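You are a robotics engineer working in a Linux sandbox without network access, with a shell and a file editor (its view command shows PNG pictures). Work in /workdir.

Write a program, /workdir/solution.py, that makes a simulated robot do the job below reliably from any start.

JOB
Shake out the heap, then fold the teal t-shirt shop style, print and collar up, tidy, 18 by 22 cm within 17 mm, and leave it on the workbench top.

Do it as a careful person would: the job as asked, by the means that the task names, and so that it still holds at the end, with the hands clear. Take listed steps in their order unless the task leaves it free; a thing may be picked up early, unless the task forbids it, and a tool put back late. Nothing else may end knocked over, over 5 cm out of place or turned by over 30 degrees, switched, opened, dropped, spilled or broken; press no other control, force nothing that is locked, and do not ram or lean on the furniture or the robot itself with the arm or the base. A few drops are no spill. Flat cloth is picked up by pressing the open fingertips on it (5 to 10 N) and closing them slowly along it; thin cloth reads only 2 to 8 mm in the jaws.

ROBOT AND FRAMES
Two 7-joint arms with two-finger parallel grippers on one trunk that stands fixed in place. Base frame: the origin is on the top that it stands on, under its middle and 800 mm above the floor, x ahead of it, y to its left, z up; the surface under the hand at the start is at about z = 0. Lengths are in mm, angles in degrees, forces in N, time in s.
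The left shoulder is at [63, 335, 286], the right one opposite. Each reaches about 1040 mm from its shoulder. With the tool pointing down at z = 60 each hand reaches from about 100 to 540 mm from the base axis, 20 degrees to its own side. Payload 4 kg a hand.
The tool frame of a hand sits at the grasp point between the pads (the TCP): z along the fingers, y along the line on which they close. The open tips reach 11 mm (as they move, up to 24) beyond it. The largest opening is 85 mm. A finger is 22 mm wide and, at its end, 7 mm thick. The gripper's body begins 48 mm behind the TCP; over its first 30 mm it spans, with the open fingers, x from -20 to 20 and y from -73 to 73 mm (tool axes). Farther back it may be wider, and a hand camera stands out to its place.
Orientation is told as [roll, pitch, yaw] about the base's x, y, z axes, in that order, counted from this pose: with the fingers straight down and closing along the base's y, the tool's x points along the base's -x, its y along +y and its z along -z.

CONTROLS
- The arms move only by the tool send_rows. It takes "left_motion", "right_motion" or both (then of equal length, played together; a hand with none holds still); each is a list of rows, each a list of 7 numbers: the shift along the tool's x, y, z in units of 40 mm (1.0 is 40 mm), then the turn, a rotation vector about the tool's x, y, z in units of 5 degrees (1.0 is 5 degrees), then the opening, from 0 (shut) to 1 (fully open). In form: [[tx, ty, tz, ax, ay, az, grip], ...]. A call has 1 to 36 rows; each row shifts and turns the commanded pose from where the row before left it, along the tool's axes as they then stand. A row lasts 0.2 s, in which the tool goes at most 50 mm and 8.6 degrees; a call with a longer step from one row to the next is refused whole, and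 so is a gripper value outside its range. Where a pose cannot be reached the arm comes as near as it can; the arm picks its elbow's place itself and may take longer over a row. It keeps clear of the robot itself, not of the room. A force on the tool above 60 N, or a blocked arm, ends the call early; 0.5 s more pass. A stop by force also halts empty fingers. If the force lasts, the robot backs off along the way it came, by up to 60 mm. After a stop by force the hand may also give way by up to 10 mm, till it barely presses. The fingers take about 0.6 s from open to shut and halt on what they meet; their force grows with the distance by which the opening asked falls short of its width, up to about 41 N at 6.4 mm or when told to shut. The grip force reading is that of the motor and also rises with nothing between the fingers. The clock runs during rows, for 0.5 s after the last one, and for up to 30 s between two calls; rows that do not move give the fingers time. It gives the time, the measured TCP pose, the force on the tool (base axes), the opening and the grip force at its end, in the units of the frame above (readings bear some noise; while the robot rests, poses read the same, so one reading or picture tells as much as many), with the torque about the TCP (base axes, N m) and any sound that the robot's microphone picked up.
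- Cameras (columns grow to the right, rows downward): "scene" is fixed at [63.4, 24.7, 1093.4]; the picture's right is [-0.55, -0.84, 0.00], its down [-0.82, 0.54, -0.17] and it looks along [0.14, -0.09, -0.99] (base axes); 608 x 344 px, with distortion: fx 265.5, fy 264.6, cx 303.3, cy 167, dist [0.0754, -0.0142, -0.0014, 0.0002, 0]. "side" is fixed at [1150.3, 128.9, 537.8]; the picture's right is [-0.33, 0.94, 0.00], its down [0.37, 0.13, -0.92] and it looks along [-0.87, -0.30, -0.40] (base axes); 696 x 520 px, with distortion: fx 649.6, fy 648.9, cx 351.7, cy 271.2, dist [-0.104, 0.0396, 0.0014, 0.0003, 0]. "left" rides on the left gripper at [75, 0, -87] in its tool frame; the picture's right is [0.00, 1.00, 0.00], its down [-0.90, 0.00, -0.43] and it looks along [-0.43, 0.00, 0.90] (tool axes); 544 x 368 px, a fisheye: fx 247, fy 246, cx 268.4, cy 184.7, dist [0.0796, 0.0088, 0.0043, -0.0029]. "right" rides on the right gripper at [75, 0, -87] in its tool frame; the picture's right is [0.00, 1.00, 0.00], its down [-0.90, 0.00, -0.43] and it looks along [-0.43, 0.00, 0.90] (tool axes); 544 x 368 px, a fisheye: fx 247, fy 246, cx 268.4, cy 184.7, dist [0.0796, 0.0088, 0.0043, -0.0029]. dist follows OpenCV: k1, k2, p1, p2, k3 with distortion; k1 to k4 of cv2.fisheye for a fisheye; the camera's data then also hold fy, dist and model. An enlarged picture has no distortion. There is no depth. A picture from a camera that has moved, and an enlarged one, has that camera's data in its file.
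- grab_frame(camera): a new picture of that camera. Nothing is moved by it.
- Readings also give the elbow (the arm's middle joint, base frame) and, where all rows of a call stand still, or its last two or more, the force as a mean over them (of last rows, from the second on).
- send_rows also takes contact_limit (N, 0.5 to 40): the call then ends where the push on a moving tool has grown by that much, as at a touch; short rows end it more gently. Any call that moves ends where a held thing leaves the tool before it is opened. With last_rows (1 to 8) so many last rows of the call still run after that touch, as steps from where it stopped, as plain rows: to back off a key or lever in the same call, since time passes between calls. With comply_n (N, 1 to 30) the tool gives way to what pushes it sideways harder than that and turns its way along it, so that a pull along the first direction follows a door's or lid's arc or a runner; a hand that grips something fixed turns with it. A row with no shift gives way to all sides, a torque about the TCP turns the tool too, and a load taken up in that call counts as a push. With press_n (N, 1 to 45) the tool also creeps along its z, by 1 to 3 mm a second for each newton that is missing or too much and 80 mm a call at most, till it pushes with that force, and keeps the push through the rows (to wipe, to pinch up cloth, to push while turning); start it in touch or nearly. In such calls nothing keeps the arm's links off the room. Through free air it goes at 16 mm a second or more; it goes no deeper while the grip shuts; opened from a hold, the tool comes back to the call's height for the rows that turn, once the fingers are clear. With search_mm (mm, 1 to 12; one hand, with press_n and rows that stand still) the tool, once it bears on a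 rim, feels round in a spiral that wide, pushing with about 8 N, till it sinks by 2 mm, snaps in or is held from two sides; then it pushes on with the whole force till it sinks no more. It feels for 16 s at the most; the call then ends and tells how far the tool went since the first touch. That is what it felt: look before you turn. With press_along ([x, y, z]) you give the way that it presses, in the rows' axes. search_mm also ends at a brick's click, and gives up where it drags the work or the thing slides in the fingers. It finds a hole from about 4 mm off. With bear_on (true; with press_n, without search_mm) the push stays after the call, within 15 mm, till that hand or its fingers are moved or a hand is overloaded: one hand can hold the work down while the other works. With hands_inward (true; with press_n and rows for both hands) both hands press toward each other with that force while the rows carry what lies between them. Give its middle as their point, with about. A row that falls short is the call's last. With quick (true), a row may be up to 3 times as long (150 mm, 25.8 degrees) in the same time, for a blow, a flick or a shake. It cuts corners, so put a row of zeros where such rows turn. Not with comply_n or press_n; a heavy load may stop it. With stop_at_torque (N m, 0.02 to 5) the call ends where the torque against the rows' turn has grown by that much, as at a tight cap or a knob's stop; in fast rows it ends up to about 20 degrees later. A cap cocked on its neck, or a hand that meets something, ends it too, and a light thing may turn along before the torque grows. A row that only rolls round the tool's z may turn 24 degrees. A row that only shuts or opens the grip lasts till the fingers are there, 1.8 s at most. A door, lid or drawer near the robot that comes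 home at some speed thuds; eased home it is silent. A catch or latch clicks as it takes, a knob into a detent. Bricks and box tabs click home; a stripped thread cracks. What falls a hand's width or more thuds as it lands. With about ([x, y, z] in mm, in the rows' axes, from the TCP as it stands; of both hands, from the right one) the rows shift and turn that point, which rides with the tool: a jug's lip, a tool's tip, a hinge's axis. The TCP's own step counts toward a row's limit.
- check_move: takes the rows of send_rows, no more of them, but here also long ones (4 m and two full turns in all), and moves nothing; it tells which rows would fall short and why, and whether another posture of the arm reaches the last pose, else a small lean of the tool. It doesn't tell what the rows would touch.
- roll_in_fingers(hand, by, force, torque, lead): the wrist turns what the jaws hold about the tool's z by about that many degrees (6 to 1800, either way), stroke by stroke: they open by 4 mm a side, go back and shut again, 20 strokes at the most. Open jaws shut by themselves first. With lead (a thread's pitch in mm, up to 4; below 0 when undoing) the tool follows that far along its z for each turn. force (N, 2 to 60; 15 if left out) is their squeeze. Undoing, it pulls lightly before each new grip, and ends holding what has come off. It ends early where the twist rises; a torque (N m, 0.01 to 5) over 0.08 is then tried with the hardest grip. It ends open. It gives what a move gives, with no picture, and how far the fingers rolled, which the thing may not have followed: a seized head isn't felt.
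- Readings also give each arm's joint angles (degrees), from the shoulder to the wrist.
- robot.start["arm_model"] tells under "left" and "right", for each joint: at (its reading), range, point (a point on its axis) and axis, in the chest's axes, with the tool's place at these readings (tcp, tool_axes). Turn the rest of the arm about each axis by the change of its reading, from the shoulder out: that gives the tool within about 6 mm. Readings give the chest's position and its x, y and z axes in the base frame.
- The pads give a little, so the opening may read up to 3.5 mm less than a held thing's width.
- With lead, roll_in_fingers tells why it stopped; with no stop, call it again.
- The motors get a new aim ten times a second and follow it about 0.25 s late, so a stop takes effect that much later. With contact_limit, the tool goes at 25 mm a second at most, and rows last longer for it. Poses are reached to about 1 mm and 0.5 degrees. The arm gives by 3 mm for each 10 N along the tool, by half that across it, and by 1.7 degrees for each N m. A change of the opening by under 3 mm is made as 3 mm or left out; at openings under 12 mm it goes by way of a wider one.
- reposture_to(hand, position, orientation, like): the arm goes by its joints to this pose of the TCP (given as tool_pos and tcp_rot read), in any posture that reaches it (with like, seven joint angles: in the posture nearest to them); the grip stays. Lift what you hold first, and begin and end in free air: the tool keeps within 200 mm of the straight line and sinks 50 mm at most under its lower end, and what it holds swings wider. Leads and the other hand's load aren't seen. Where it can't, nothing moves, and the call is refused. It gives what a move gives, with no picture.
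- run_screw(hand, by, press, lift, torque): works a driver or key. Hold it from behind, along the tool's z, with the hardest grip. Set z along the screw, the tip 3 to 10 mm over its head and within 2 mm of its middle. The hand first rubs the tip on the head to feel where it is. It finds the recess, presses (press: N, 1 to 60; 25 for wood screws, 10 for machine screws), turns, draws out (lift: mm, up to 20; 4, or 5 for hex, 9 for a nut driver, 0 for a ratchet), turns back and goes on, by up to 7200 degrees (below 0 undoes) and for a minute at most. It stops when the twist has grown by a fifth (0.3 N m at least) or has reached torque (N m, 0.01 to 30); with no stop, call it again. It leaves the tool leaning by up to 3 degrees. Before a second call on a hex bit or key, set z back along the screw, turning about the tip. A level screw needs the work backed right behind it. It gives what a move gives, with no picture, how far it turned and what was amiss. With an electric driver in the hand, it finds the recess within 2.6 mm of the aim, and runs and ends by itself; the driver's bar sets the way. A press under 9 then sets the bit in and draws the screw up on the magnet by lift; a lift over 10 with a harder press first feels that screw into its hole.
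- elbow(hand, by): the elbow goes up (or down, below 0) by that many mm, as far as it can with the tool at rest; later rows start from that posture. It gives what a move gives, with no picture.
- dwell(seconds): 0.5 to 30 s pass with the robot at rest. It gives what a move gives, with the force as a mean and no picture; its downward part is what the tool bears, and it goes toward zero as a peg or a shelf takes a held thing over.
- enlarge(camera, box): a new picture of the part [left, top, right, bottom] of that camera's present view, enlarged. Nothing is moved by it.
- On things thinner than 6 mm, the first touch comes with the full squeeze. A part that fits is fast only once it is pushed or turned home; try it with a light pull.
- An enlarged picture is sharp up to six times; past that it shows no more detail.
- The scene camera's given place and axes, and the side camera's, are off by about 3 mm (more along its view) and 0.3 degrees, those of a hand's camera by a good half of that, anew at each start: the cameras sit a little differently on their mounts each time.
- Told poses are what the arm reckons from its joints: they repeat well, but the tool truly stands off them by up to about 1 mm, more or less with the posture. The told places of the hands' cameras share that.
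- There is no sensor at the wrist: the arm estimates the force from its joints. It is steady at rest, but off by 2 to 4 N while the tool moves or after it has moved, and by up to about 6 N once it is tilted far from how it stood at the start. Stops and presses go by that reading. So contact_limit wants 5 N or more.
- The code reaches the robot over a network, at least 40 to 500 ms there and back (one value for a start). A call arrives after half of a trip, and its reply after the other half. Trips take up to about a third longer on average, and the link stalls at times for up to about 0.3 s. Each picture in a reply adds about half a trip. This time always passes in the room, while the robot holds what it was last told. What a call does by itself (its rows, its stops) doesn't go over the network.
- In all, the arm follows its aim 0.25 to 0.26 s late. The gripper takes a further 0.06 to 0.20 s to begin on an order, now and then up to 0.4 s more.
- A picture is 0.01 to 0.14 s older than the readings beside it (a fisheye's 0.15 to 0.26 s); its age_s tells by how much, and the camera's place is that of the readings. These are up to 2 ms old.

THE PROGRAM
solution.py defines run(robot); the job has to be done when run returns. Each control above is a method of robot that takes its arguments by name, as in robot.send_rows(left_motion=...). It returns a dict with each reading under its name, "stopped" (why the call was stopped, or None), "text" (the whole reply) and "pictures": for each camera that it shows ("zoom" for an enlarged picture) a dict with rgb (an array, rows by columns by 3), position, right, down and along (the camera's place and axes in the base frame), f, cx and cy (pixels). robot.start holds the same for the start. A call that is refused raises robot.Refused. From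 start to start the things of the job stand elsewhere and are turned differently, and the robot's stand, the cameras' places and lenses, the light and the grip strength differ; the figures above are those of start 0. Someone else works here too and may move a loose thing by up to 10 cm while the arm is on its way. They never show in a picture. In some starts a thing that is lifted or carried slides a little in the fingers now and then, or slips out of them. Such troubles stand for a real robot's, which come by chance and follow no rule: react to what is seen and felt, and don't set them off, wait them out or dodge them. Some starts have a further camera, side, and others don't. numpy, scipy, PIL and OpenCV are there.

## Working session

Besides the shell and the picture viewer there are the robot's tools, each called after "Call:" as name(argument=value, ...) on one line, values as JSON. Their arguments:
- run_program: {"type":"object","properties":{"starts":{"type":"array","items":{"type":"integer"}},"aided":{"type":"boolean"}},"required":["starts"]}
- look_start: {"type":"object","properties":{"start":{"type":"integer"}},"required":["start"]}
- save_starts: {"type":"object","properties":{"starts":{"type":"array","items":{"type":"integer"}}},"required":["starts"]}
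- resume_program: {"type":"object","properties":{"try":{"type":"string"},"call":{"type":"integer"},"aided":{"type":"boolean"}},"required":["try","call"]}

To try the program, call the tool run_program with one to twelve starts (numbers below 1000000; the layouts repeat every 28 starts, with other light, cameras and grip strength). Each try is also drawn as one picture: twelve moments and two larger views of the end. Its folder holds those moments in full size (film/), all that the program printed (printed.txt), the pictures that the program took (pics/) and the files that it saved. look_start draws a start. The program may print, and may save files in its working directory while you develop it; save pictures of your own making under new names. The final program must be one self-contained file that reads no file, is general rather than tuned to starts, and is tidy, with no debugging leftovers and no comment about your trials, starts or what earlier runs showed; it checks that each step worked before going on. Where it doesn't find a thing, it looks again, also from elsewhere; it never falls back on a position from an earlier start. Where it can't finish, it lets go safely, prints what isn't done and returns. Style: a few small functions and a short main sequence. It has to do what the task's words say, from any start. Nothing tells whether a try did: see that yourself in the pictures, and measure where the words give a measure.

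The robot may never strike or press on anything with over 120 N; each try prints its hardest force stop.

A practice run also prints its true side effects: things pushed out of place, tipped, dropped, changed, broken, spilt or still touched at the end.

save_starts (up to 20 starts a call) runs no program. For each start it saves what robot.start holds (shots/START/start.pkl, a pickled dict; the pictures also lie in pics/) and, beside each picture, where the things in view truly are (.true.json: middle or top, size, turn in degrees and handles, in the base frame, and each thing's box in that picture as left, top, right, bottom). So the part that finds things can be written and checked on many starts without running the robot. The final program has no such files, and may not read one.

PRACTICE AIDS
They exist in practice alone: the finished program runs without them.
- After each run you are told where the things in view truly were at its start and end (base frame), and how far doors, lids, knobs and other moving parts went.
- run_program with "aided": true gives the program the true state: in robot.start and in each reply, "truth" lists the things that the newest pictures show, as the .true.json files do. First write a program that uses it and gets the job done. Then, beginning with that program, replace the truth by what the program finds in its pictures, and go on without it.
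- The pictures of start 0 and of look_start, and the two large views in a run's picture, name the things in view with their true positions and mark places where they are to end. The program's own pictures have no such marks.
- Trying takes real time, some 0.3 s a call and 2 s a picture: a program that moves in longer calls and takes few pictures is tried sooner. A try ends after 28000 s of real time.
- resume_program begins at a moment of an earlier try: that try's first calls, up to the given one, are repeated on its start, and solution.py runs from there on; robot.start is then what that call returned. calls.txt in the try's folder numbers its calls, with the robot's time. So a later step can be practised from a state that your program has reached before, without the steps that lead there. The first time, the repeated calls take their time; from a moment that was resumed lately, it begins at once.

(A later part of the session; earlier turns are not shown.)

```bash
cd /workdir && sed -n 520,980p solution.py
```

```text
        fits = [least_squares(lambda f: self.depth_at(place(f, RIM)), frame, loss="arctan", f_scale=7,
                              jac=self.slopes, max_nfev=25) for frame in self.guesses(angles)]
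        return min(fits, key=lambda fit: fit.cost).x

    def slopes(self, frame):
        steps = np.diag([1, 1, 0.3])
        return np.stack([(self.depth_at(place(frame + d, RIM)) - self.depth_at(place(frame - d, RIM)))
                         / (2 * d.sum()) for d in steps], -1)

    def guesses(self, angles):
        coarse = cv2.GaussianBlur(self.mask.astype(np.float32), (0, 0), 4)[::3, ::3]
        edges = 0.004 * coarse - cv2.Laplacian(coarse, -1)
        centre, found = np.array([0, HEM / 2]), []
        for angle in angles:
            turned = place(np.array([0.0, 0.0, angle]), np.vstack([OUTLINE, (0, 0)]) - centre)
            stencil = np.zeros((101, 101), np.float32)
            cv2.fillPoly(stencil, [np.rint(turned[:-1] / (3 * self.grid.cell) + 50).astype(np.int32)], 1)
            _, score, _, cell = cv2.minMaxLoc(cv2.filter2D(edges, -1, stencil, borderType=cv2.BORDER_CONSTANT))
            found.append((score, *(self.grid.place(3 * np.array(cell)) + turned[-1]), angle))
        return np.array(sorted(found, reverse=True))[:8, 1:]

    def matches(self, frame, points):
        """The share of some outline points that lie on the silhouette's edge. A few may be out of sight."""
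        points = place(frame, points)
        seen = self.grid.read(self.seen, points)
        return (seen & (np.abs(self.depth_at(points)) < 11)).sum() / max(seen.sum(), 0.85 * len(seen))

    def edge(self, frame, mark):
        """The place to pinch the rim near a mark (a point and the way outward there)."""
        point, outward = place(frame, mark[:1])[0], place(frame * (0, 0, 1), mark[1:])[0]
        offsets = self.rim - point
        score = offsets @ outward - (offsets @ across(outward)) ** 2 / 40 - 3 * over(norm(offsets) - 60)
        return self.rim[np.argmax(score)] - INSET * outward

    def bounds(self, frame, y=0, reach=np.inf):
        """The silhouette's lowest and highest x and y in a frame; if so wanted, of its part near some y."""
        rim = within(frame, self.rim)
        offsets = np.abs(rim[:, 1] - y)
        rim = rim[offsets <= offsets.min() + reach]
        return np.array([rim.min(0), rim.max(0)])

    def fill(self, frame):
        """The share of its rectangle in a frame that the silhouette covers."""
        return self.area / np.ptp(self.bounds(frame), axis=0).prod()

    def squared(self, frame):
        """The frame, near a given one, along the sides of the silhouette's rectangle."""
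        down, right = np.gradient(cv2.GaussianBlur(self.depth, (0, 0), 3))
        normals = (right + 1j * down)[np.abs(self.depth) < 3]
        angle = frame[2] + wrap(np.angle((normals ** 4).sum(), deg=True) / 4 - frame[2], 90)
        low, high = self.bounds(np.array([0, 0, angle]))
        return np.append(place(np.array([0, 0, angle]), [((low[0] + high[0]) / 2, high[1] - COLLAR)])[0], angle)

    def tip(self, point):
        """A place to pinch the tip of cloth at a point of the rim, and the way that the tip points."""
        near = self.grid.xy[self.mask & (norm(self.grid.xy - point) < 45)]
        outward = unit(point - near.mean(0))
        return point - TIP_INSET * outward, outward

    def tips(self):
        """Corners of the silhouette, each with how blunt it is."""
        cover = cv2.GaussianBlur(self.mask.astype(np.float32), (0, 0), 20 / self.grid.cell)
        corners, found = self.hull, []
        while len(corners):
            blunt = self.grid.read(cover, corners)
            found.append((corners[np.argmin(blunt)], blunt.min()))
            corners = corners[norm(corners - found[-1][0]) > 50]
        return found

    def cuff_likeness(self, point):
        """How well a sleeve's outline fits the rim at a tip, less how well a hem corner's two straight edges do."""
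        def shares(outline):
            return (np.abs(self.grid.read(self.depth, place(frames, outline))) < 7).mean(-1)

        frames = np.mgrid[-8:9:4, -8:9:4, :360:3].reshape(3, -1).T + np.append(point, 0)
        edges = shares([(x, 0) for x in range(30, 191, 10)])
        second_edge = edges[np.abs(wrap(frames[:, 2] - frames[np.argmax(edges), 2])) > 20].max()
        return max(shares(CUFF).max(), shares(CUFF * (-1, 1)).max()) - second_edge

    def corners(self, frame, near, reach):
        """How to pinch the silhouette's corners near a point of a frame and near its mirror image, if both are there."""
        found = []
        for point in place(frame, near * np.array([(1, 1), (-1, 1)])):
            corner, blunt = min(self.tips(), key=lambda tip: norm(tip[0] - point) + 300 * tip[1])
            if norm(corner - point) > reach or blunt > 0.42:
                return None
            found.append(self.tip(corner))
        return found

    def ends(self):
        """The two points of the silhouette that lie farthest apart."""
        distance = norm(self.hull[:, None] - self.hull)
        return self.hull[list(np.unravel_index(np.argmax(distance), distance.shape))]


# ---------------------------------------------------------------- paths, in the cloth's frame

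WIDTH, LENGTH, TOLERANCE = 180.0, 220.0, 17.0
OFF_CENTRE = 23.0    # how far from the middle the print may end
CREASE = 84.0    # where the sides are folded; the last fold widens the shirt a little
STRIP, HANG = 480.0, 540.0    # the shirt's length when it hangs from a tip, and the hand's height then
SIDE_BENDS, TOP_BEND = (17.0, 3.0), 22.0    # cloth that a fold's bend takes up
SLACK = 15.0    # how far a pinch moves before the cloth follows it
MIRROR = np.array([-1, 1])

# Marks: places on the outline, each with the way outward there.
SLEEVE = np.array([(245, -112), (1, 0)])
HEM_CORNER = np.array([(SIDE, HEM), (0.71, -0.71)])
HEM_SIDE = np.array([(SIDE, HEM + 20), (1, 0)])
SHOULDER = np.array([(80, -4), (0.42, 0.91)])


def grips_at(*marks):
    return np.array([point - TIP_INSET * outward for point, outward in marks])


def laying(grips, shape):
    """Both hands' paths from where the cloth hangs from two grips to where it lies drawn out."""
    onward = across(unit(grips[0] - grips[1]))
    onward *= np.sign((grips[0] - shape.mean(0)) @ onward)
    length = grips[0] @ onward - (shape @ onward).min()
    behind = np.array([length + 30, length - 20, 0.72 * length, 0.48 * length, 0.24 * length, 0])
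    return at(grips[:, None] - behind[:, None] * onward, np.maximum(behind, 10))


def skirting(frames, paths):
    """Two paths placed in a frame, with the hands drawn together where one of them passes the mast."""
    paths = [place(frames, path) for path in paths]
    span = unit((paths[0] - paths[1])[..., :2])
    for path, inward in zip(paths, (-span, span)):
        clear, past = ((path[..., :2] * way).sum(-1) for way in (inward, across(inward)))
        path[..., :2] += inward * ((clear > 0) * over(np.sqrt(over(125 ** 2 - past ** 2)) - clear))[..., None]
    return paths


def turning(start, end, aside=0, twist=0):
    """Both hands' paths between two pairs of places, as if they held a bar, and the bar's turn up to the end.

    On a detour the bar swerves aside and twists.
    """
    share = np.linspace(0, 1, 6)[1:, None]
    bulge = np.sin(np.pi * share)
    first, last = (pair[0][..., None, :] - pair[1][..., None, :] for pair in (start, end))
    turns = wrap(heading(last) - heading(first)) * share[:, 0] + twist * bulge[:, 0]
    span = (1 - share) * norm(first[..., :2])[..., None] + share * norm(last[..., :2])[..., None]
    half = at(span * toward(heading(first) + turns), 0) / 2
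    begin, finish = ((pair[0] + pair[1])[..., None, :] / 2 for pair in (start, end))
    middle = begin + share * (finish - begin) + at(aside * bulge * across(unit((finish - begin)[..., :2])), 0)
    return (middle + half)[..., :-1, :], (middle - half)[..., :-1, :], turns


def arc(start, end, landing, pull=0):
    """A fold's path from a pinch to its landing. A pull first draws the whole shirt outward, away from the landing."""
    outward, angles = unit(np.subtract(start, end)), np.linspace(0.5, np.pi, 7)
    pulled, end = start + (pull and pull + SLACK) * outward, end + pull * outward
    share = (1 - np.cos(angles)) / 2
    heights = 0.42 * norm(end - pulled) * np.sin(angles) + landing * share
    return np.vstack([at(start, 0), at(pulled, 14), at(pulled + share[:, None] * (end - pulled), heights)])


def side_fold(grips, creases, pull=0):
    """The paths that fold a side over, held at its sleeve and near its hem. The creases are the fold's x there."""
    return [arc((x, y), (2 * crease - x + np.sign(crease) * bend, y), landing, pull)
            for (x, y), crease, bend, landing in zip(grips, creases, SIDE_BENDS, (16, 12))]


def plain_side_fold(side, pull=0):
    return side_fold(np.array([(188, -112), (SIDE - INSET, HEM + 25)]) * (side, 1), [side * CREASE] * 2, pull)


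def dragging(side, by, crease=CREASE):
    """The paths that draw the shirt along the bench by the side that has been folded."""
    return [at(np.linspace((side * (crease - INSET), y), (side * (crease - INSET + SLACK + by), y), 9), [0] + [12] * 8)
            for y in (-80, HEM + 40)]


def top_fold(grips):
    """The paths that turn the collar's end over onto the hem, drawn taut between the hands and as it lands."""
    paths = np.array([arc((x, y), (x, 2 * (COLLAR - LENGTH) - y - TOP_BEND), 22) for x, y in grips])
    paths[:, 2:, 0] += 5 * np.sign(paths[:, :1, 0])
    paths[:, -1, 1] -= 7
    return paths


PLAIN_TOP_FOLD = top_fold([(66, -27), (-66, -27)])
HEM_GRIPS = grips_at(HEM_CORNER, HEM_CORNER * MIRROR)
SPREAD_HEM = np.array([(132, -260), (-132, -260)])    # where these lie once the shirt has been laid down by its cuffs

# The room that the shirt takes: laid down by two far corners; flat, less the edges that may bunch up;
# at its edges and where its shoulders sweep as they land; and with its sides folded.
SPREAD = np.vstack([along(both_sides([(235, 0), (190, -260), (90, -310)]), 50),
                    np.mgrid[-150:151:75, -225:-74:75].reshape(2, -1).T])
FLAT = np.clip(COVER, (-210, HEM), 210) * np.where(COVER[:, 1:] < -190, (0.6, 1), 1)
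SWEPT = np.vstack([both_sides([(30, 45), (90, 40), (150, 25), (190, -10)]), along(OUTLINE[8:12], 12)])
BAND = along(both_sides([(CREASE, COLLAR), (CREASE, HEM - 30)]), 60)


# ---------------------------------------------------------------- choosing places

LIMIT = 380    # the highest cost of a step that is still tried
FOLDS_LIMIT, NO_ROOM = 1500, 2700    # the highest cost of all folds together, and of a place for them
WORSE = 800    # how much more than the best place another one may cost
PULLS = (1, 0), (1, 90), (-1, 90)
ARM_GAP, HOVER = 125, 150.0    # the wanted distance between the arms, and the height that a pinch begins at
DRAG = 250    # the cost of the extra step that draws the half folded shirt aside
DETOURS = list(itertools.product((0, -70, 70), (0, -60, 60)))
POST = np.array([-35.0, 0.0])    # the mast, seen from above, where it passes the wrists
LEANS = np.mgrid[-30:61:15, 0:29:14].reshape(2, -1).T    # outward, and with the wrist to the arm's own side
SIDE_LEANS = np.linspace(-35, 35, len(LEANS))[:, None]    # of a pinch, in which both fingertips touch the bench


def other(hand):
    return HANDS[1 - HANDS.index(hand)]


def keep_off(distance, least):
    return 20 * over(least - 15 - distance) + 7 * over(least - distance) + 0.5 * over(least + 50 - distance)


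def lean_cost(lean, height):
    return lean * np.where(height < 100, 0.6, 0.2) + 5 * over(lean - 32 - height / 4) + 15 * over(lean - 42 - height / 4)


def clearance(a, b):
    """How far two arms are from each other, as between their axes. Each is given by its camera and its joints."""
    (camera_a, arm_a), (camera_b, arm_b) = ((links[..., :2, :], links[..., 1:, :]) for links in (a, b))
    return np.minimum.reduce([apart(arm_a, arm_b), apart(camera_a, arm_b) + 48, apart(camera_b, arm_a) + 48,
                              apart(camera_a, camera_b) + 55])


def steadiest(costs, leans):
    """One of some leans for each point of a path: the cheapest, where each change of the lean has a cost too."""
    totals, sources = costs[0], []
    for cost, before, after in zip(costs[1:], leans, leans[1:]):
        steps = totals + 0.4 * norm(after[:, None] - before)
        totals, sources = cost + steps.min(1), [steps.argmin(1), *sources]
    return list(itertools.accumulate(sources, lambda pick, source: source[pick], initial=totals.argmin()))[::-1]


class Planner:
    """Costs, roughly in mm of shortfall, of places for the hands and the cloth.

    Rough costs see the arms from above; they pick the few places for which the arms' links are worked out.
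    """

    def __init__(self, arms, bench):
        self.arms, self.bench, self.sites = arms, bench, None
        self.foot = {h: np.array([at(shoulder, 0), shoulder]) for h, shoulder in arms.shoulder.items()}
        radius, height, lean = np.meshgrid(np.arange(5, 1500, 10), np.arange(0, 640, 20), np.arange(-35, 71, 5),
                                           indexing="ij")
        shoulder, ahead = arms.shoulder["left"], np.array([1.0, 0.0])
        strain = arm_links(shoulder, at(shoulder[:2] + radius[..., None] * ahead, height), lean[..., None] * ahead)[1]
        self.table = (3 * strain + lean_cost(np.abs(lean), height)).min(-1)

    def extent(self, hand, tips):
        """How far out the arm reaches, seen from above: near its base the wrist lies beyond the fingers."""
        offset = (tips - self.arms.shoulder[hand])[..., :2]
        return self.arms.shoulder[hand][:2] + unit(offset) * np.maximum(norm(offset), 275)[..., None]

    def tight(self, hand, tips):
        """The cost of places for the fingers: near things on the bench, the robot's feet or the bench's rim."""
        room, free, inland = (self.bench.read(name, tips) for name in ("room", "free", "inland"))
        low = (3 * over(48 - np.where(tips[..., 2] <= 10, room, free)) + 0.7 * over(80 - free) + 0.2 * over(60 - inland)
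               + keep_off(norm(tips[..., :2]), 115))
        share = np.clip((140 - tips[..., 2]) / 80, 0, 1)
        return (share * low + (1 - share) * 4 * over(40 - inland) + 20 * over(-inland) * (tips[..., 2] == 0)
                + keep_off(norm((tips - self.arms.shoulder[hand])[..., :2]), 150)
                + 8 * over(np.abs(self.arms.bearing(hand, tips)) - 135))

    def effort(self, hand, tips):
        """The rough cost of places for one hand."""
        shoulder, extent = self.arms.shoulder[hand], self.extent(hand, tips)
        radius = np.minimum(norm((tips - shoulder)[..., :2]), 1490)
        mast, base = (gap(post, shoulder, extent) for post in (POST, self.arms.shoulder[other(hand)]))
        return (self.table[(radius / 10).astype(int), np.rint(tips[..., 2] / 20).astype(int)] + self.tight(hand, tips)
                + keep_off(mast, 110) + keep_off(base, 135) + 4 * over(-50 - self.bench.read("aloft", extent)))

    def crowding(self, left, right):
        """The rough cost of the arms' nearness to each other."""
        a, b = (self.arms.shoulder[h][:2] for h in HANDS)
        left, right = self.extent("left", left), self.extent("right", right)

        def parted(p, q, start, end):
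            return ((p - start) * across(end - start)).sum(-1) * ((q - start) * across(end - start)).sum(-1) < 0

        distance = np.minimum(gap(left, b, right), gap(right, a, left))
        return 7 * over(140 - np.where(parted(a, left, b, right) & parted(b, right, a, left), -distance, distance))

    def posture(self, hand, p, yawed=True):
        """An arm's camera and joints at poses, and the cost of these. Their yaws may be left open."""
        tips, leans, foot = p[..., :3], p[..., 4:6], self.foot[other(hand)]
        links, strain = arm_links(self.arms.shoulder[hand], tips, leans)
        cost = (4 * strain + 15 * over(strain - 20) + lean_cost(norm(leans), tips[..., 2]) + self.tight(hand, tips)
                + keep_off(apart(links, MAST), 105) + keep_off(apart(links, foot), 125)
                + 4 * over(-90 - self.bench.read("aloft", links[..., 1, :])))
        low, high = self.arms.yaw_range(hand, links, leans)
        links = np.concatenate([links[..., :1, :] - at(yawed * 80 * toward(p[..., None, 3]), 0), links], -2)
        if yawed:
            twist, knuckles = np.maximum(low - p[..., 3], p[..., 3] - high), 65 * toward(p[..., 3] + 90)
            free = np.minimum(*(self.bench.read("free", tips[..., :2] + side * knuckles) for side in (1, -1)))
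            cost += 0.15 * over(twist + 60) + np.where(tips[..., 2] == 0, 8, 2) * over(twist)
            cost += np.where(tips[..., 2] < 40, 4 * over(25 - free) + 0.5 * over(50 - free), 0)
            cost += sum(3 * over(90 - apart(links[..., :2, :], post)) for post in (MAST, *self.foot.values()))
        return links, cost

    def clearance(self, hand, poses, beside):
        """How far an arm at some poses is from the other one at its own."""
        return clearance(self.posture(hand, poses)[0], self.posture(other(hand), beside)[0])

    def square_yaw(self, hand, path, beside):
        """The yaw that closes along a path: with the camera away from the other hand, if the last joint allows."""
        yaw, away = (heading(p[..., i, :] - path[..., 1, :])[..., None] for p, i in ((path, -1), (beside, 1)))
        yaw, middles = away + wrap(yaw + 90 - away, 180), self.arms.bearing(hand, path) + 180
        yaw += 180 * (np.abs(wrap(yaw - middles)).max(-1, keepdims=True) > 145)
        return middles[..., :1] + wrap(yaw - middles[..., :1])

    def leaning(self, paths, square=False, steady=False):
        """The costs along a path for each hand, and the poses in which the hands keep clear of each other.

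        A square pinch at a path's start closes along the path, so the hand can only lean to the side there.
        """
        options, each = [], np.arange(paths[0].size // 3)
        for hand, path, beside in zip(HANDS, paths, paths[::-1]):
            shoulder = self.arms.shoulder[hand]
            outward = unit((path - shoulder)[..., None, :2])
            leans = LEANS[:, :1] * outward - np.sign(shoulder[1]) * LEANS[:, 1:] * across(outward)
            yaw = self.square_yaw(hand, path, beside) if square else np.zeros(1)
            if square:
                leans[..., 0, :, :] = SIDE_LEANS * toward(yaw)
            poses = pose(path[..., None, :], yaw[..., None], leans).reshape(len(each), -1, 7)
            options.append((poses, *self.posture(hand, poses, square)))
        poses, links, costs = zip(*options)
        picks = [cost.argmin(1) for cost in costs]
        for i in (0, 1, 0):
            fixed = each, picks[1 - i]
            total = costs[i] + costs[1 - i][fixed][:, None] + keep_off(clearance(links[i], links[1 - i][fixed][:, None]), ARM_GAP)
            picks[i] = steadiest(total, poses[i][..., 4:6]) if steady else total.argmin(1)
        return total.min(1).reshape(paths[0].shape[:-1]), [p[each, pick] for p, pick in zip(poses, picks)]

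    def paths(self, left, right, rough=False, square=False):
        """The cost of one path for each hand: its worst point, and a little of the rest."""
        if rough:
            cost = 0.5 * (self.effort("left", left) + self.effort("right", right)) + 0.1 * self.crowding(left, right)
        else:
            cost = self.leaning((left, right), square)[0] + 0.05 * self.crowding(left, right)
        return cost.max(-1) + 0.3 * cost.mean(-1)

    def folding(self, frames, paths, rough=False):
        """The costs of a fold's two paths in a frame: with the left hand on the first, and on the second."""
        paths = [place(frames, path[[0, 1, 3, 5, 6, -1]]) for path in paths]
        costs = np.array([self.paths(*order, rough, square=True) for order in (paths, paths[::-1])])
        return costs + 4 * over(costs - LIMIT) + 3 * over(40 - self.bench.read("free", sum(paths)[..., 1, :] / 2))

    def finishing(self, frames, side, pull, rough=False):
        """The cost of what is left once the shirt has been pulled to one side and that side has been folded."""
        frames = at(place(frames, [(side * pull, 0)])[..., 0, :], frames[..., 2])
        return (0.3 * pull + self.cramped(place(frames, BAND), 30)
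                + sum(self.folding(frames, fold, rough).min(0) for fold in (plain_side_fold(-side), PLAIN_TOP_FOLD)))

    def dragged(self, frames, side, by):
        """The cost of what is left once one side has been folded, if the shirt is then drawn to that side."""
        return DRAG + self.folding(frames, dragging(side, by)).min(0) + self.finishing(frames, side, by)

    def cramped(self, points, margin=15):
        """The cost of cloth that lies at some points: worst against the robot or a thing, milder over the bench's rim."""
        posts = np.min([norm(points - post[:2]) for post in (MAST[0], *self.arms.shoulder.values())], 0)
        short = over(margin - self.bench.read("room", points))
        return (2 * short.max(-1) + 5 * short.mean(-1) + 10 * over(72 - posts.min(-1)) + 40 * over(58 - posts.min(-1))
                + 10 * over(-self.bench.read("free", points).min(-1)))

    def places(self, shape, cost, margin=15, count=300):
        """Good frames for cloth of some shape, several at each angle, with their costs."""
        spots = self.bench.spots(0, 4)
        spots, found = spots[norm(spots - (250, 0)) < 800], []
        for angle in np.arange(-180, 180, 7.5):
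            cramped = self.cramped(place(at(spots, angle), shape), margin)
            free = np.argsort(cramped)[:(cramped < 2 * cramped.min() + 700).sum()]
            frames = at(spots[free], angle)
            rough = cramped[free] + cost(frames, True)
            found += [(rough[i] + 15 * rank, *frames[i]) for rank, i in enumerate(np.argsort(rough)[:20])]
        frames = np.array(sorted(found))[:count, 1:]
        return frames, self.cramped(place(frames, shape), margin) + cost(frames, False)

    def site(self, frames, rough=False):
        """The cost of all that is done to the flat shirt in a frame. Its edge may lean on the mast's foot."""
        swept = place(frames, SWEPT)
        touching = (8 * over(72 - norm(swept))).max(-1) + (25 * over(-self.bench.read("free", swept)) * (norm(swept) > 100)).max(-1)
        costs = [self.folding(frames, plain_side_fold(side, pull), rough).min(0) + self.finishing(frames, side, pull, rough)
                 for side, pull in PULLS[:1 if rough else None]]
        if not rough and np.min(costs) > 2 * DRAG:
            costs += [self.folding(frames, plain_side_fold(side)).min(0) + self.dragged(frames, side, 65) for side in (1, -1)]
        return touching + np.min(costs, 0)

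    def fold_places(self):
        """The frames in which the flat shirt can best be folded, with their costs."""
        if self.sites is None:
            frames, costs = self.places(FLAT, self.site, count=220)
            frames = frames[np.argsort(costs)]
            shifted = place(frames[:12], [(-16, 0), (-8, 0), (8, 0), (16, 0)])
            self.sites = np.vstack([frames[:70], *at(shifted, frames[:12, 2:])])
        sites, costs = self.sites, self.cramped(place(self.sites, FLAT)) + self.site(self.sites)
        if costs.min() > NO_ROOM:
            self.sites = None
        return sites[np.argsort(costs)], np.sort(costs)

    def leads(self, held, ends, detours=DETOURS):
        """The best ways to carry the cloth from two places to two ends: each hand's path, the turn, and what it costs."""
        options, costs = [], []
        for aside, twist in detours:
            left, right, turns = turning(at(held, 200), ends, aside, twist)
            brushing = 3 * over(30 - self.bench.read("free", np.linspace(left, right, 5))).max((0, -1))
            options.append((left, right, turns, brushing + 0.2 * abs(aside) + 0.3 * abs(twist) + 0.15 * np.abs(turns[..., -1])))
            costs.append(options[-1][-1] + self.paths(left, right, rough=True))
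        best = np.argmin(costs, 0)
        return [np.array(part)[(best, *np.indices(best.shape))] for part in zip(*options)]

    def lay(self, frames, paths, held=None, rough=False):
        """The cost of taking cloth that is held at two places to two paths in a frame, and along them."""
        ways, carrying = skirting(frames, [path[[0, 2, 4, 5]] for path in paths]), 0
        if held is not None:
            *leads, _, carrying = self.leads(held, [way[..., 0, :] for way in ways], DETOURS[:1 if rough else None])
            ways = [np.concatenate(parts, -2) for parts in zip(leads, ways)]
        return self.paths(*ways, rough) + carrying

    def hem_lay(self, held, step, frames, folding):
        """The best of some frames in which to lay the shirt by its hem, with what the lay and the folds there cost."""
        costs = self.lay(frames, laying(HEM_GRIPS[::step], COVER), held)
        best = np.argmin(costs + 6 * over(costs - LIMIT) + folding)
        return frames[best], costs[best], folding[best]

    def sleeve_hand(self):
        """The hand that had best hold the shirt's own left side."""
        sites = self.fold_places()
        left, right = (sum(self.hem_lay(None, step, *sites)[1:]) for step in (-1, 1))
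        return "left" if left < right else "right"

    def strip(self, hand, start, head_hand):
        """Where one hand hangs and shakes the shirt, and the frame in which it then draws it out."""
        def cost(frames, rough):
            ends = {h: place(frames, [(0, 0 if h == head_hand else 30 - STRIP, 0)]) for h in HANDS}
            drawing = self.effort(hand, place(frames, [(0, -STRIP, 300), (0, -STRIP / 2, 160), (0, 0, 0)])).max(-1)
            return (self.paths(*ends.values(), rough) + drawing + 0.1 * self.crowding(*ends.values())[..., 0]
                    + 0.05 * norm(ends[other(head_hand)][..., 0, :2] - start))

        frames, costs = self.places([(0, y) for y in np.linspace(-STRIP, -60, 6)], cost, 110)
        frame = frames[np.argmin(costs)]
        tail, behind = place(frame, [(0, -STRIP), (0, -STRIP - 80)])
        spots = self.bench.spots(0)
        ways = np.concatenate([np.linspace(end, spots, 7, axis=1)[:, 1:] for end in (start, tail)], 1)
        costs = (self.effort(hand, at(spots, HANG)) + self.effort(hand, at(ways, 300)).max(-1)
                 + self.cramped(ways, 100) + 0.1 * norm(spots - start) + 0.3 * norm(spots - behind))
        return spots[np.argmin(costs)], frame

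    def grip(self, hand, way, outward, turns=0, beside=None, square=False, tilt=0):
        """A way of poses with its yaws, and its first lean, chosen for a pinch. The other hand's way may lie beside it."""
        swivel, lean = (grid.ravel() for grid in np.meshgrid(np.arange(-90, 91, 10), np.arange(-35, 36, 3.5)))
        middle = self.arms.bearing(hand, way[0]) + 180
        yaw = middle + wrap(heading(outward) + np.array([[90], [-90]]) + swivel - middle)
        ways = pose(way[:, :3], yaw[..., None] + turns, way[:, 4:6])
        ways[..., 0, 4:6] = lean[:, None] * toward(yaw) - tilt * outward
        costs = self.posture(hand, ways)[1]
```

```bash
cd /workdir && sed -n 980,1456p solution.py
```

```text
        costs = self.posture(hand, ways)[1]
        if beside is not None:
            gaps, raised = self.clearance(hand, ways, beside), pose(HOVER * UP, 0)
            gaps[..., 0] = np.minimum(gaps[..., 0], self.clearance(hand, ways[..., 0, :] + raised, beside[0] + raised))
            costs += keep_off(gaps, ARM_GAP)
        costs -= costs.min((0, 1))
        cost = costs[..., 0] + costs[..., 1:].max(-1, initial=0) + 0.8 * np.abs(swivel) + square * 8 * over(np.abs(swivel) - 15)
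        return ways[np.unravel_index(np.argmin(cost), cost.shape)]

    def ways(self, paths, outwards, turns=0, square=False, tilt=0):
        """The poses of both hands along paths that begin with a pinch."""
        ways = self.leaning(paths, square, steady=True)[1]
        for i in (0, 1, 0):
            ways[i] = self.grip(HANDS[i], ways[i], outwards[i], turns, ways[1 - i], square, tilt)
        return dict(zip(HANDS, ways))

    def viewpoints(self, target, turn):
        """Poses from which the hands' cameras see a place, for the hands that can get there."""
        offsets = np.vstack([r * toward(np.arange(turn, turn + 360, 20)) for r in (100, 170, 240, 310, 380)])
        tips = np.vstack([at(target + offsets, z) for z in (330, 380, 430)])
        leans = unit(target - tips[:, :2]) * np.degrees(np.arctan(norm(target - tips[:, :2]) / tips[:, 2]))[:, None]
        plain = 0.5 * (430 - tips[:, 2]) + 2 * over(norm(leans) - 22) + 0.3 * over(-self.bench.read("room", tips) - 60)
        costs = {}
        for hand in HANDS:
            shoulder = self.arms.shoulder[hand]
            links, strain = arm_links(shoulder, tips, leans)
            wrists = links[:, 1]
            clear = np.minimum(gap(POST, shoulder, wrists), gap(POST, wrists, tips))
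            costs[hand] = (plain + 10 * strain + 5 * over(185 - clear) + 0.02 * norm((tips - shoulder)[:, :2])
                           + 5 * over(230 - gap(self.arms.shoulder[other(hand)], wrists, tips))
                           + 4 * over(-80 - self.bench.read("aloft", wrists)))
        both = (costs["left"][:, None] + costs["right"] + 4 * self.crowding(tips[:, None], tips)
                + 3 * over(280 - norm(tips[:, None, :2] - tips[:, :2])))
        picks = dict(zip(HANDS, np.unravel_index(np.argmin(both), both.shape)))
        if both.min() > 260:
            hand = min(HANDS, key=lambda h: costs[h].min())
            picks = {hand: np.argmin(costs[hand])}
        poses = {}
        for hand, i in picks.items():
            middle = self.arms.bearing(hand, tips[i]) + 180
            twist = wrap(heading(leans[i]) + 180 - middle)
            poses[hand] = pose(tips[i], middle + (twist if abs(twist) < 150 else wrap(twist, 180)), leans[i], OPEN)
        return poses

    def parking(self, hand, busy):
        """A resting pose clear of the places that the other hand goes to."""
        shoulder = self.arms.shoulder[hand]
        spots = at(shoulder[:2] + 330 * toward(np.sign(shoulder[1]) * np.arange(-50, 101, 10)), 330)[:, None]
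        clear = np.minimum(gap(spots, self.arms.shoulder[other(hand)], busy), gap(busy, shoulder, spots)).min(-1)
        costs = (3 * over(280 - clear) + 0.4 * over(-self.bench.read("room", spots[:, 0]))
                 + 10 * over(-self.bench.read("aloft", spots[:, 0])) + 0.05 * norm(spots[:, 0] - self.arms.now(hand)[:3]))
        spot = spots[np.argmin(costs), 0]
        return self.arms.reach(hand, spot, self.arms.bearing(hand, spot) + 180)


# ---------------------------------------------------------------- handling the cloth

PRESS = 2.6    # how far below their first touch the closing fingers aim
STACK_TILT = 4.0    # lowers the outer finger to the bench beside the edge of several layers

# Ways to let go, as steps of (onward, upward, opening): off the cloth's edge, or with a stroke that lays the edge flat.
RELEASE = (1, 1, 18), (2, 4, 36), (4, 8, 36), (30, 28, 36), (30, 130, 36)
STROKE = (1, 1, 18), (2, 3, 36), (4, 5, 36), (28, 4, 36), (48, 8, 36), (54, 28, 36), (54, 130, 36)


def shortening(opening):
    """How far the fingertips draw back as they open."""
    return 13.3 * (opening / OPEN) ** 2.8


class Worker:
    def __init__(self, robot):
        self.robot, self.arms, self.bench = robot, Arms(robot), Bench()
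        self.planner = Planner(self.arms, self.bench)
        self.cloth = None    # where the shirt lies
        self.held = []    # where it was last let go
        self.tried = []    # where steps have failed

    def travel(self, goals, busy=None):
        """Takes empty hands to their goals. A hand without one is parked clear of the other's places."""
        arms, planner = self.arms, self.planner
        busy = np.array([p[:3] for p in goals.values()]) if busy is None else busy
        goals = {h: goals[h] if h in goals else planner.parking(h, busy) for h in HANDS}
        order = sorted(HANDS, key=lambda h: planner.crowding(
            *(goals[h][:3] if each == h else arms.now(each)[:3] for each in HANDS)))
        for first, second in (order, order[::-1]):
            if not arms.swing(first, goals[first]):
                arms.swing(second, planner.parking(second, np.linspace(arms.now(first), goals[first], 5)[:, :3]))
                if not arms.swing(first, goals[first]):
                    self.creep(first, goals[first])
            if arms.swing(second, goals[second]):
                return
        self.creep(second, goals[second])

    def creep(self, hand, goal):
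        """Takes an empty hand slowly to a pose by rows, if that way is clear of the other arm. A touch ends it."""
        way = self.arms.circle(hand, goal)
        clear = self.planner.clearance(hand, way, self.arms.now(other(hand))).min() > ARM_GAP - 25
        if not clear or self.arms.follow({hand: way}, contact_limit=15):
            raise Trouble("an arm's way is blocked")

    def view_of(self, target, turn=0):
        goals = self.planner.viewpoints(target, turn)
        self.travel(goals)
        self.arms.follow({h: [p] for h, p in goals.items()})
        return View([self.robot.grab_frame(camera=c)["pictures"][c] for c in ("scene", *goals)], self.arms.bodies())

    def survey(self):
        """Finds the shirt and maps the bare bench around it and between the arms."""
        pictures = self.robot.start["pictures"]
        first = View([pictures[c] for c in ("scene", *HANDS)], self.arms.bodies())
        self.cloth = self.bench.find_cloth(first)
        if self.cloth is not None:
            self.bench.add(first, self.cloth)
        second = self.view_of(np.array([280.0, 0.0]))
        self.cloth = self.bench.find_cloth(second) if self.cloth is None else self.cloth
        sight = self.look()
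        self.bench.add(second, self.cloth)
        return sight

    def look(self):
        for attempt, elsewhere in enumerate([(300, 0), (400, 450), (400, -450), (100, 750), (100, -750), (300, 0)]):
            with contextlib.suppress(Trouble):
                view = self.view_of(np.array(elsewhere, float) if self.cloth is None else self.cloth, 7 * attempt)
                self.cloth = self.bench.find_cloth(view)
                sight = None if self.cloth is None else Sight(view, self.cloth)
                if sight and sight.area > 12000 and sight.hidden < 0.08 + 0.1 * attempt:
                    self.cloth = sight.middle
                    self.bench.add(view, self.cloth)
                    return sight
        raise Unfinished("the shirt is not to be seen")

    def worn(self, spots):
        """A cost that keeps the hands from places where a step has failed."""
        return sum((3 * over(60 - norm(spots[..., :2] - before)) for before in self.tried), 0 * spots[..., 0])

    def reaching(self, corners):
        """The cost of pinching two corners, the first with the left hand."""
        spots = at([spot for spot, _ in corners], 0)
        return self.planner.paths(*spots[:, None]) + 0.05 * self.planner.crowding(*spots) + self.worn(spots).max()

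    def pinch(self, ways, outwards, height=18):
        """Presses the open fingertips on the cloth where the ways begin, and closes them along it.

        The finger that stands farther in stays in its place, so that the cloth is not drawn along.
        """
        arms, starts, inward, touch = self.arms, {}, {}, {}
        for (hand, way), outward in zip(ways.items(), outwards):
            closing = toward(way[0, 3] + 90)
            inward[hand] = at(-closing * (outward @ closing) / 2, 0)
            starts[hand] = way[0] + pose(-PINCH * inward[hand], 0, opening=PINCH)
            self.tried.append(way[0, :2])
        self.travel({h: arms.reach(h, at(p, HOVER), p[3], p[4:6], PINCH) for h, p in starts.items()},
                    np.vstack([*ways.values()])[:, :3])
        arms.follow({h: [*(arms.reach(h, at(p, z), p[3], p[4:6], PINCH) for z in (110, 85, 62)),
                         *(p + pose(UP * z, 0) for z in (44, 30, height))] for h, p in starts.items()})
        for hand, p in starts.items():
            if not arms.follow({hand: [p - pose(UP * 14, 0)]}, step=5, contact_limit=6):
                raise Trouble("the fingers did not meet the bench")
            touch[hand] = arms.now(hand)
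        openings = np.append(np.linspace(PINCH, 0, 9)[1:], 0)
        rises = shortening(PINCH) - shortening(openings) - PRESS
        arms.follow({h: p + pose(np.outer(PINCH - openings, inward[h]) + np.outer(rises, UP), 0, opening=openings - PINCH)
                     for h, p in touch.items()})
        if not all(arms.holds(h) for h in ways):
            raise Trouble("the fingers closed on nothing")
        del self.tried[-len(ways):]

    def carry(self, ways, part=slice(None), **options):
        """Takes the hands along a part of their ways, leaning them further where the arms' reach needs it."""
        return self.arms.follow({h: [self.arms.reach(h, p[:3], p[3], p[4:6]) for p in way[part]]
                                 for h, way in ways.items()}, **options)

    def set_down(self, ways, first, step, leaving=RELEASE):
        """Takes the hands to the ends of their ways and lets go."""
        self.carry(ways, slice(first, None), step=step)
        self.release(list(ways), unit(sum(way[-1, :2] - way[-3, :2] for way in ways.values())), leaving)
        self.held = [way[-1, :2] for way in ways.values()]

    def release(self, hands, onward, leaving):
        """Opens the fingers, slips them off the cloth's edge and lifts them."""
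        ways = {}
        for hand in hands:
            p = self.arms.now(hand)
            rise, room = 0.4 * np.abs(p[4:6] @ toward(p[3] + 90)), max(self.bench.read("free", p) - 35, 30)
            ways[hand] = [self.arms.reach(hand, p[:3] + at(onward[:2] * min(ahead, room), up + rise), p[3], p[4:6], opening)
                          for ahead, up, opening in leaving]
        with contextlib.suppress(Trouble):
            self.arms.follow(ways, step=30)

    def shake(self, hands, stroke, times):
        down = {h: np.append(self.arms.tool(h)[1].T @ (-stroke * UP / 40), [0, 0, 0, 0]) for h in hands}
        stopped = self.arms.send({h: [row.tolist(), (-row).tolist()] * times for h, row in down.items()}, quick=True)
        if stopped:
            raise Trouble(stopped)

    def let_go(self, hand):
        p = self.arms.now(hand)
        with contextlib.suppress(Trouble):
            self.arms.follow({hand: [self.arms.reach(hand, at(p, z), p[3], p[4:6], PINCH)
                                     for z in (p[2] + 2, p[2] + 4, p[2] + 6, max(p[2] + 8, 200))]})

    def put_down(self):
        """Lets go of whatever is held, low over the bare bench, and lifts the hands."""
        arms = self.arms
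        first, last = sorted(HANDS, key=lambda h: (arms.holds(h), self.bench.read("room", arms.now(h))))
        self.let_go(first)
        p = arms.now(last)
        if arms.holds(last) and p[2] > 100:
            spots = self.bench.spots(60)
            costs = self.planner.effort(last, at(spots, 100)) + 0.3 * norm(spots - p[:2]) + 2 * over(150 - self.bench.read("room", spots))
            self.cloth = spots[np.argmin(costs)]
            above, low = (arms.reach(last, at(self.cloth, z)) for z in (max(p[2], 300), 90))
            arms.swing(first, self.planner.parking(first, np.linspace(p, above, 5)[:, :3]))
            try:
                arms.follow({last: [above, low]})
            except Trouble:
                arms.swing(last, low)
        self.let_go(last)

    def shake_out(self, sight, tips):
        """Lifts the shirt by one of some tips, shakes it, and draws it out."""
        arms, planner = self.arms, self.planner

        def cost(choice):
            hand, point, own = choice
            spot = at(sight.tip(point)[0], 0)
            again = any(norm(spot[:2] - before) < 70 for before in self.held)
            return planner.effort(hand, spot) + 600 * own - 0.3 * norm(point - sight.middle) + 400 * again + self.worn(spot)

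        hand, point, _ = min(((h, *tip) for h in HANDS for tip in tips), key=cost)
        spot, outward = sight.tip(point)
        hang, frame = planner.strip(hand, spot, planner.sleeve_hand())
        tail, head = place(frame, [(0, -STRIP), (0, 0)])
        onward = unit(head - tail)
        path = np.array([at(spot, 0), at(spot, 200), at(hang, HANG), at(tail + 50 * onward, STRIP - 30),
                         at(tail + 250 * onward, 240), at(head, 10)])
        if norm(hang - tail) > 200:
            path[3:5, 2] = 250, 150
        bearings = arms.bearing(hand, path)
        first = planner.grip(hand, pose(path, 0), outward, bearings - bearings[0])
        way = {hand: pose(path, planner.grip(hand, first[-1:], onward)[0, 3] + bearings - bearings[-1])}
        way[hand][:2], way[hand][2, 3] = first[:2], bearings[2] + 180
        self.pinch(way, [outward], 24)
        self.carry(way, slice(1, 3))
        arms.raise_elbows()
        self.shake([hand], 70, 3)
        self.set_down(way, 3, 36)
        self.cloth = (head + tail) / 2

    def stretch(self, ways, first):
        """Draws the hands apart till the cloth is taut, and widens the rest of their ways to suit."""
        arms, span = self.arms, ways["left"][first, :3] - ways["right"][first, :3]
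        away = {"left": pose(unit(span), 0), "right": pose(-unit(span), 0)}
        self.carry({h: way + 70 * away[h] for h, way in ways.items()}, [first], step=8, contact_limit=5)
        for hand in HANDS:
            ways[hand][first:] += away[hand] * (norm(arms.now("left")[:2] - arms.now("right")[:2]) - 16 - norm(span)) / 2

    def lay(self, corners, paths, frame, stretch=False):
        """Lifts the shirt by two corners, shakes it, and lays it down along two paths in a frame."""
        spots, outwards = zip(*corners)
        laid = skirting(frame, paths)
        *leads, turns, _ = self.planner.leads(spots, [path[0] for path in laid])
        turns = np.pad(np.append([0, 0], turns), (0, len(laid[0]) - 1), "edge")
        ways = self.planner.ways([np.vstack([at(spot, 0), at(spot, 120), *parts]) for spot, *parts in zip(spots, leads, laid)],
                                 outwards, turns)
        self.tried.append(frame[:2])
        self.pinch(ways, outwards)
        self.carry(ways, slice(1, 7))
        self.arms.raise_elbows()
        if stretch:
            self.stretch(ways, 6)
            self.carry(ways, [6])
        self.shake(HANDS, 50, 2)
        self.set_down(ways, 7, 35)
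        self.tried.pop()
        self.cloth = np.mean([path[-4, :2] for path in laid], 0)

    def lay_best(self, plans):
        """Makes the cheapest of some lays, each given by its cost and its arguments. Tells whether there was one."""
        if plans:
            self.lay(*min(plans, key=lambda plan: plan[0])[1:])
        return bool(plans)

    def spread(self, corners, known=False):
        """Holds the shirt taut by two far corners, so that it falls open. Tells whether that was in reach.

        If the corners are its own right and left cuff, in that order, it comes to lie on its print.
        Where they are known to be, it has to lie so that the hem can be taken next.
        """
        planner, plans = self.planner, []
        grips = np.array([(1, 0), (-1, 0)]) * min(0.5 * norm(corners[0][0] - corners[1][0]), 200)
        sites, folding = (part[:30] for part in planner.fold_places())
        for step in (1, -1):
            held, reaching = [spot for spot, _ in corners[::step]], self.reaching(corners[::step])
            paths = laying(grips[::step], SPREAD)

            def cost(frames, rough):
                hem = planner.paths(*(place(frames, [(x, y, 0)]) for x, y in SPREAD_HEM[::step]), rough)
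                return planner.lay(frames, paths, held, rough) + np.minimum(hem, 250) + self.worn(frames)

            if reaching < LIMIT:
                frames, costs = planner.places(SPREAD, cost, count=120)
                for i in np.argsort(costs)[:min(8, (costs < 1.5 * LIMIT).sum())]:
                    after = sum(planner.hem_lay(place(frames[i], SPREAD_HEM[::step]), step, sites, folding)[1:])
                    if not known or after < folding[0] + LIMIT + WORSE:
                        plans.append((reaching + costs[i] + 0.5 * after, corners[::step], paths, frames[i], True))
        return self.lay_best(plans)

    def lay_by_hem(self, corners):
        """Lays the shirt out by its hem, where it can be folded. Tells whether that was in reach."""
        plans = []
        sites, folding = self.planner.fold_places()
        for step in (1, -1):
            held, reaching = [spot for spot, _ in corners[::step]], self.reaching(corners[::step])
            frame, carrying, after = self.planner.hem_lay(held, step, sites, folding + self.worn(sites))
            if reaching < LIMIT and carrying < 1.2 * LIMIT and after < min(folding[0] + WORSE, NO_ROOM):
                plans.append((reaching + carrying + after, corners[::step], laying(HEM_GRIPS[::step], COVER), frame))
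        return self.lay_best(plans)

    def best_fold(self, frame, folds):
        """The cheapest of some folds, each given with a cost of its own: its whole cost, and each hand's path."""
        plans = []
        for cost, fold in folds:
            paths, costs = [place(frame, path) for path in fold], self.planner.folding(frame, fold)
            plans.append((cost + costs.min() + sum(self.worn(path[0]) for path in paths), paths[::(1, -1)[costs.argmin()]]))
        cost, paths = min(plans, key=lambda plan: plan[0])
        return cost, paths

    def fold(self, paths, stack):
        """Pinches the cloth, or a stack of its layers, where two paths begin and carries it over along them."""
        outwards = [unit(path[1, :2] - path[-1, :2]) for path in paths]
        outwards = [outward * np.sign(outward @ (path[0, :2] - self.cloth)) for outward, path in zip(outwards, paths)]
        ways = self.planner.ways(paths, outwards, square=True, tilt=STACK_TILT * stack)
        self.pinch(ways, outwards)
        self.set_down(ways, 1, 30, STROKE if stack else RELEASE)
        self.cloth = np.mean([path[-1, :2] for path in paths], 0)


# ---------------------------------------------------------------- the job

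LAST_ATTEMPT, TIME_LIMIT = 2000.0, 2600.0    # when the shirt is last shaken out anew, and when the work ends


def lies_ready(worker, sight, frame):
    """Whether the shirt lies flat on its print, with both sleeves out, in a place where it can be folded."""
    low, high = sight.bounds(frame)
    return (sight.matches(frame, BODY) > 0.77 and abs(high[1] - COLLAR) < 15 and min(-low[0], high[0]) > SIDE + 15
            and not sight.face_up(frame)
            and worker.best_fold(frame, next_folds(worker.planner, sight, frame, 0))[0] < FOLDS_LIMIT)


def tips_to_lift(sight, chance, left_cuff):
    """The silhouette's tips, each with a cost: sharp ones first, and cuffs once the cloth is open enough to tell."""
    return [(point, blunt - 0.7 * (sight.area > 35000) * sight.cuff_likeness(point) + chance * np.random.random()
             - 0.5 * any(norm(point - spot) < 50 for spot, _ in left_cuff)) for point, blunt in sight.tips()]


def open_further(worker, sight, frame, steps):
    """One step toward a flat shirt: by the hem, the cuffs, the ends or one tip. Names the step.

    No step is made thrice in a row, and the longer it takes, the more the choice of a tip is left to chance.
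    """
    face_up = sight.face_up(frame)
    hem_flat = sight.area > 85000 and sight.matches(frame, HEM_END) > 0.65
    cuffs_out = sight.area > 70000 and sight.matches(frame, SHOULDERS) > 0.52 or hem_flat and face_up
    hem = hem_flat and steps[-2:] != ["hem"] * 2 and sight.corners(frame, HEM_CORNER[0], 55)
    cuffs = (cuffs_out and sight.corners(frame, SLEEVE[0], 110) or [])[::-1 if face_up else 1]
    by_cuffs = cuffs and steps[-2:] != ["cuffs"] * 2
    if hem and not (face_up and by_cuffs) and worker.lay_by_hem(hem):
        return "hem"
    if by_cuffs and worker.spread(cuffs, known=True):
        return "cuffs"
    ends = steps[-1:] == ["tip"] and sorted(sight.ends(), key=lambda end: -norm(end - worker.held[0]))
    if ends and norm(ends[0] - ends[1]) > 330 and worker.spread([sight.tip(end) for end in ends]):
        return "ends"
    worker.shake_out(sight, tips_to_lift(sight, min(0.15 * steps.count("tip"), 0.6), cuffs[1:]))
    return "tip"


def flatten(worker, sight):
    """Shakes the shirt out until it lies flat on its print. Gives the last look at it, and its frame."""
    steps = []
    while not lies_ready(worker, sight, frame := sight.fit()):
        if worker.arms.reading["time_s"] > TIME_LIMIT:
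            raise Unfinished("the shirt could not be laid flat and folded tidily in time")
        if steps[-5:] == ["tip"] * 5:
            raise Unfinished("both hands reach no place with room to spread the shirt")
        try:
            steps.append(open_further(worker, sight, frame, steps))
        except Trouble as trouble:
            print("Starting a step over:", trouble)
            worker.put_down()
        sight = worker.look()
    return sight, frame


def find_again(worker, frame):
    """Looks at the shirt during the folds. Gives the look, its frame near a given one, and how many folds it shows."""
    sight = worker.look()
    width, length = np.ptp(sight.bounds(frame), axis=0)
    made = 3 if length < 330 else 2 if width < 250 else 1 if width < 375 else 0
    frame = sight.squared(frame) if made > 1 else sight.fit(frame[2] + np.arange(-16, 17, 4))
    return sight, frame, made


def is_tidy(sight, frame, made):
    """Whether the shirt has the shape that it should have after so many folds."""
    low, high = sight.bounds(frame)
    width, length = high - low
    if made < 2:
        return sight.matches(frame, BODY) > 0.5 and (made == 0 or abs(min(-low[0], high[0]) - CREASE) < OFF_CENTRE)
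    if made == 2:
        return abs(width - WIDTH) < TOLERANCE and length > 400 and sight.fill(frame) > 0.85
    collar_flat = sight.collar_slant(frame) < min(12, length - (LENGTH - TOLERANCE + 3))
    return (max(abs(width - WIDTH), abs(length - LENGTH)) < TOLERANCE - 2.5 and collar_flat
            and sight.shows_print() and sight.print_offset(frame) < OFF_CENTRE)


def is_smooth(sight, frame, time_s):
    """Whether the folded shirt has few wrinkles and nothing sticks out. Small flaws count for less as time runs out."""
    late = min(time_s / LAST_ATTEMPT, 1)
    return sight.shaded() < 0.085 + 0.05 * late and sight.fill(frame) > 0.88 - 0.03 * late


def next_folds(planner, sight, frame, made):
    """Ways to make the next fold, each with a cost: one side onto the back, the other, the collar's end onto the hem."""
    def grips(*marks):
        return within(frame, [sight.edge(frame, mark) for mark in marks])

    if made == 2:
        return [(0, top_fold(grips(SHOULDER, SHOULDER * MIRROR) - (0, 4)))]
    if made == 1:
        side = np.sign(sight.bounds(frame)[:, 0].sum())
        edges = np.array([sight.bounds(frame, y, 30)[int(side < 0), 0] for y in (-110, -370)])
        choices = [(planner.folding(frame, PLAIN_TOP_FOLD).min(), side, edges + side * (2 * CREASE + 2), 0)]
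        folds = [(DRAG + planner.finishing(frame, -side, by), dragging(-side, by, abs(edges.mean()))) for by in (35, 50, 65, 80)]
    else:
        choices, folds = [], []
        for side in (1, -1):
            choices += [(planner.finishing(frame, side, pull), side, [side * CREASE] * 2, pull) for pull in (0, 50, 80, 110)]
            choices.append((min(planner.dragged(frame, side, by) for by in (50, 65, 80)), side, [side * CREASE] * 2, 0))
    for cost, side, creases, pull in choices:
        sleeve, hem = grips(SLEEVE * (side, 1), HEM_SIDE * (side, 1))
        folds += [(cost + 1.5 * inward + upward, side_fold([sleeve - (side * inward, 0), hem + (0, upward)], creases, pull))
                  for inward in np.arange(0, 1 + over(abs(sleeve[0]) - 170), 20) for upward in (0, 25, 50)]
    return folds


def fold_up(worker, sight, frame):
    """Folds the flat shirt, checking each fold. Gives the last look at it, and its size if it came out right."""
    made = 0
    for _ in range(7):
        try:
            worker.fold(worker.best_fold(frame, next_folds(worker.planner, sight, frame, made))[1], made == 2)
        except Trouble as trouble:
            print("Starting a fold over:", trouble)
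            worker.put_down()
        sight, frame, made = find_again(worker, frame)
        if not is_tidy(sight, frame, made) or made == 3 and not is_smooth(sight, frame, worker.arms.reading["time_s"]):
            break
        if made == 3:
            return sight, tuple(np.ptp(sight.bounds(frame), axis=0))
    print("The folds did not come out tidy.")
    return sight, None


def run(robot):
    worker = Worker(robot)
    try:
        sight, size = worker.survey(), None
        while size is None and worker.arms.reading["time_s"] < LAST_ATTEMPT:
            sight, size = fold_up(worker, *flatten(worker, sight))
        print("Folded to %.0f by %.0f mm." % size if size else "Not done: the folds did not come out tidy.")
    except (Trouble, Unfinished) as trouble:
        print("Not done:", trouble)
        worker.put_down()
```

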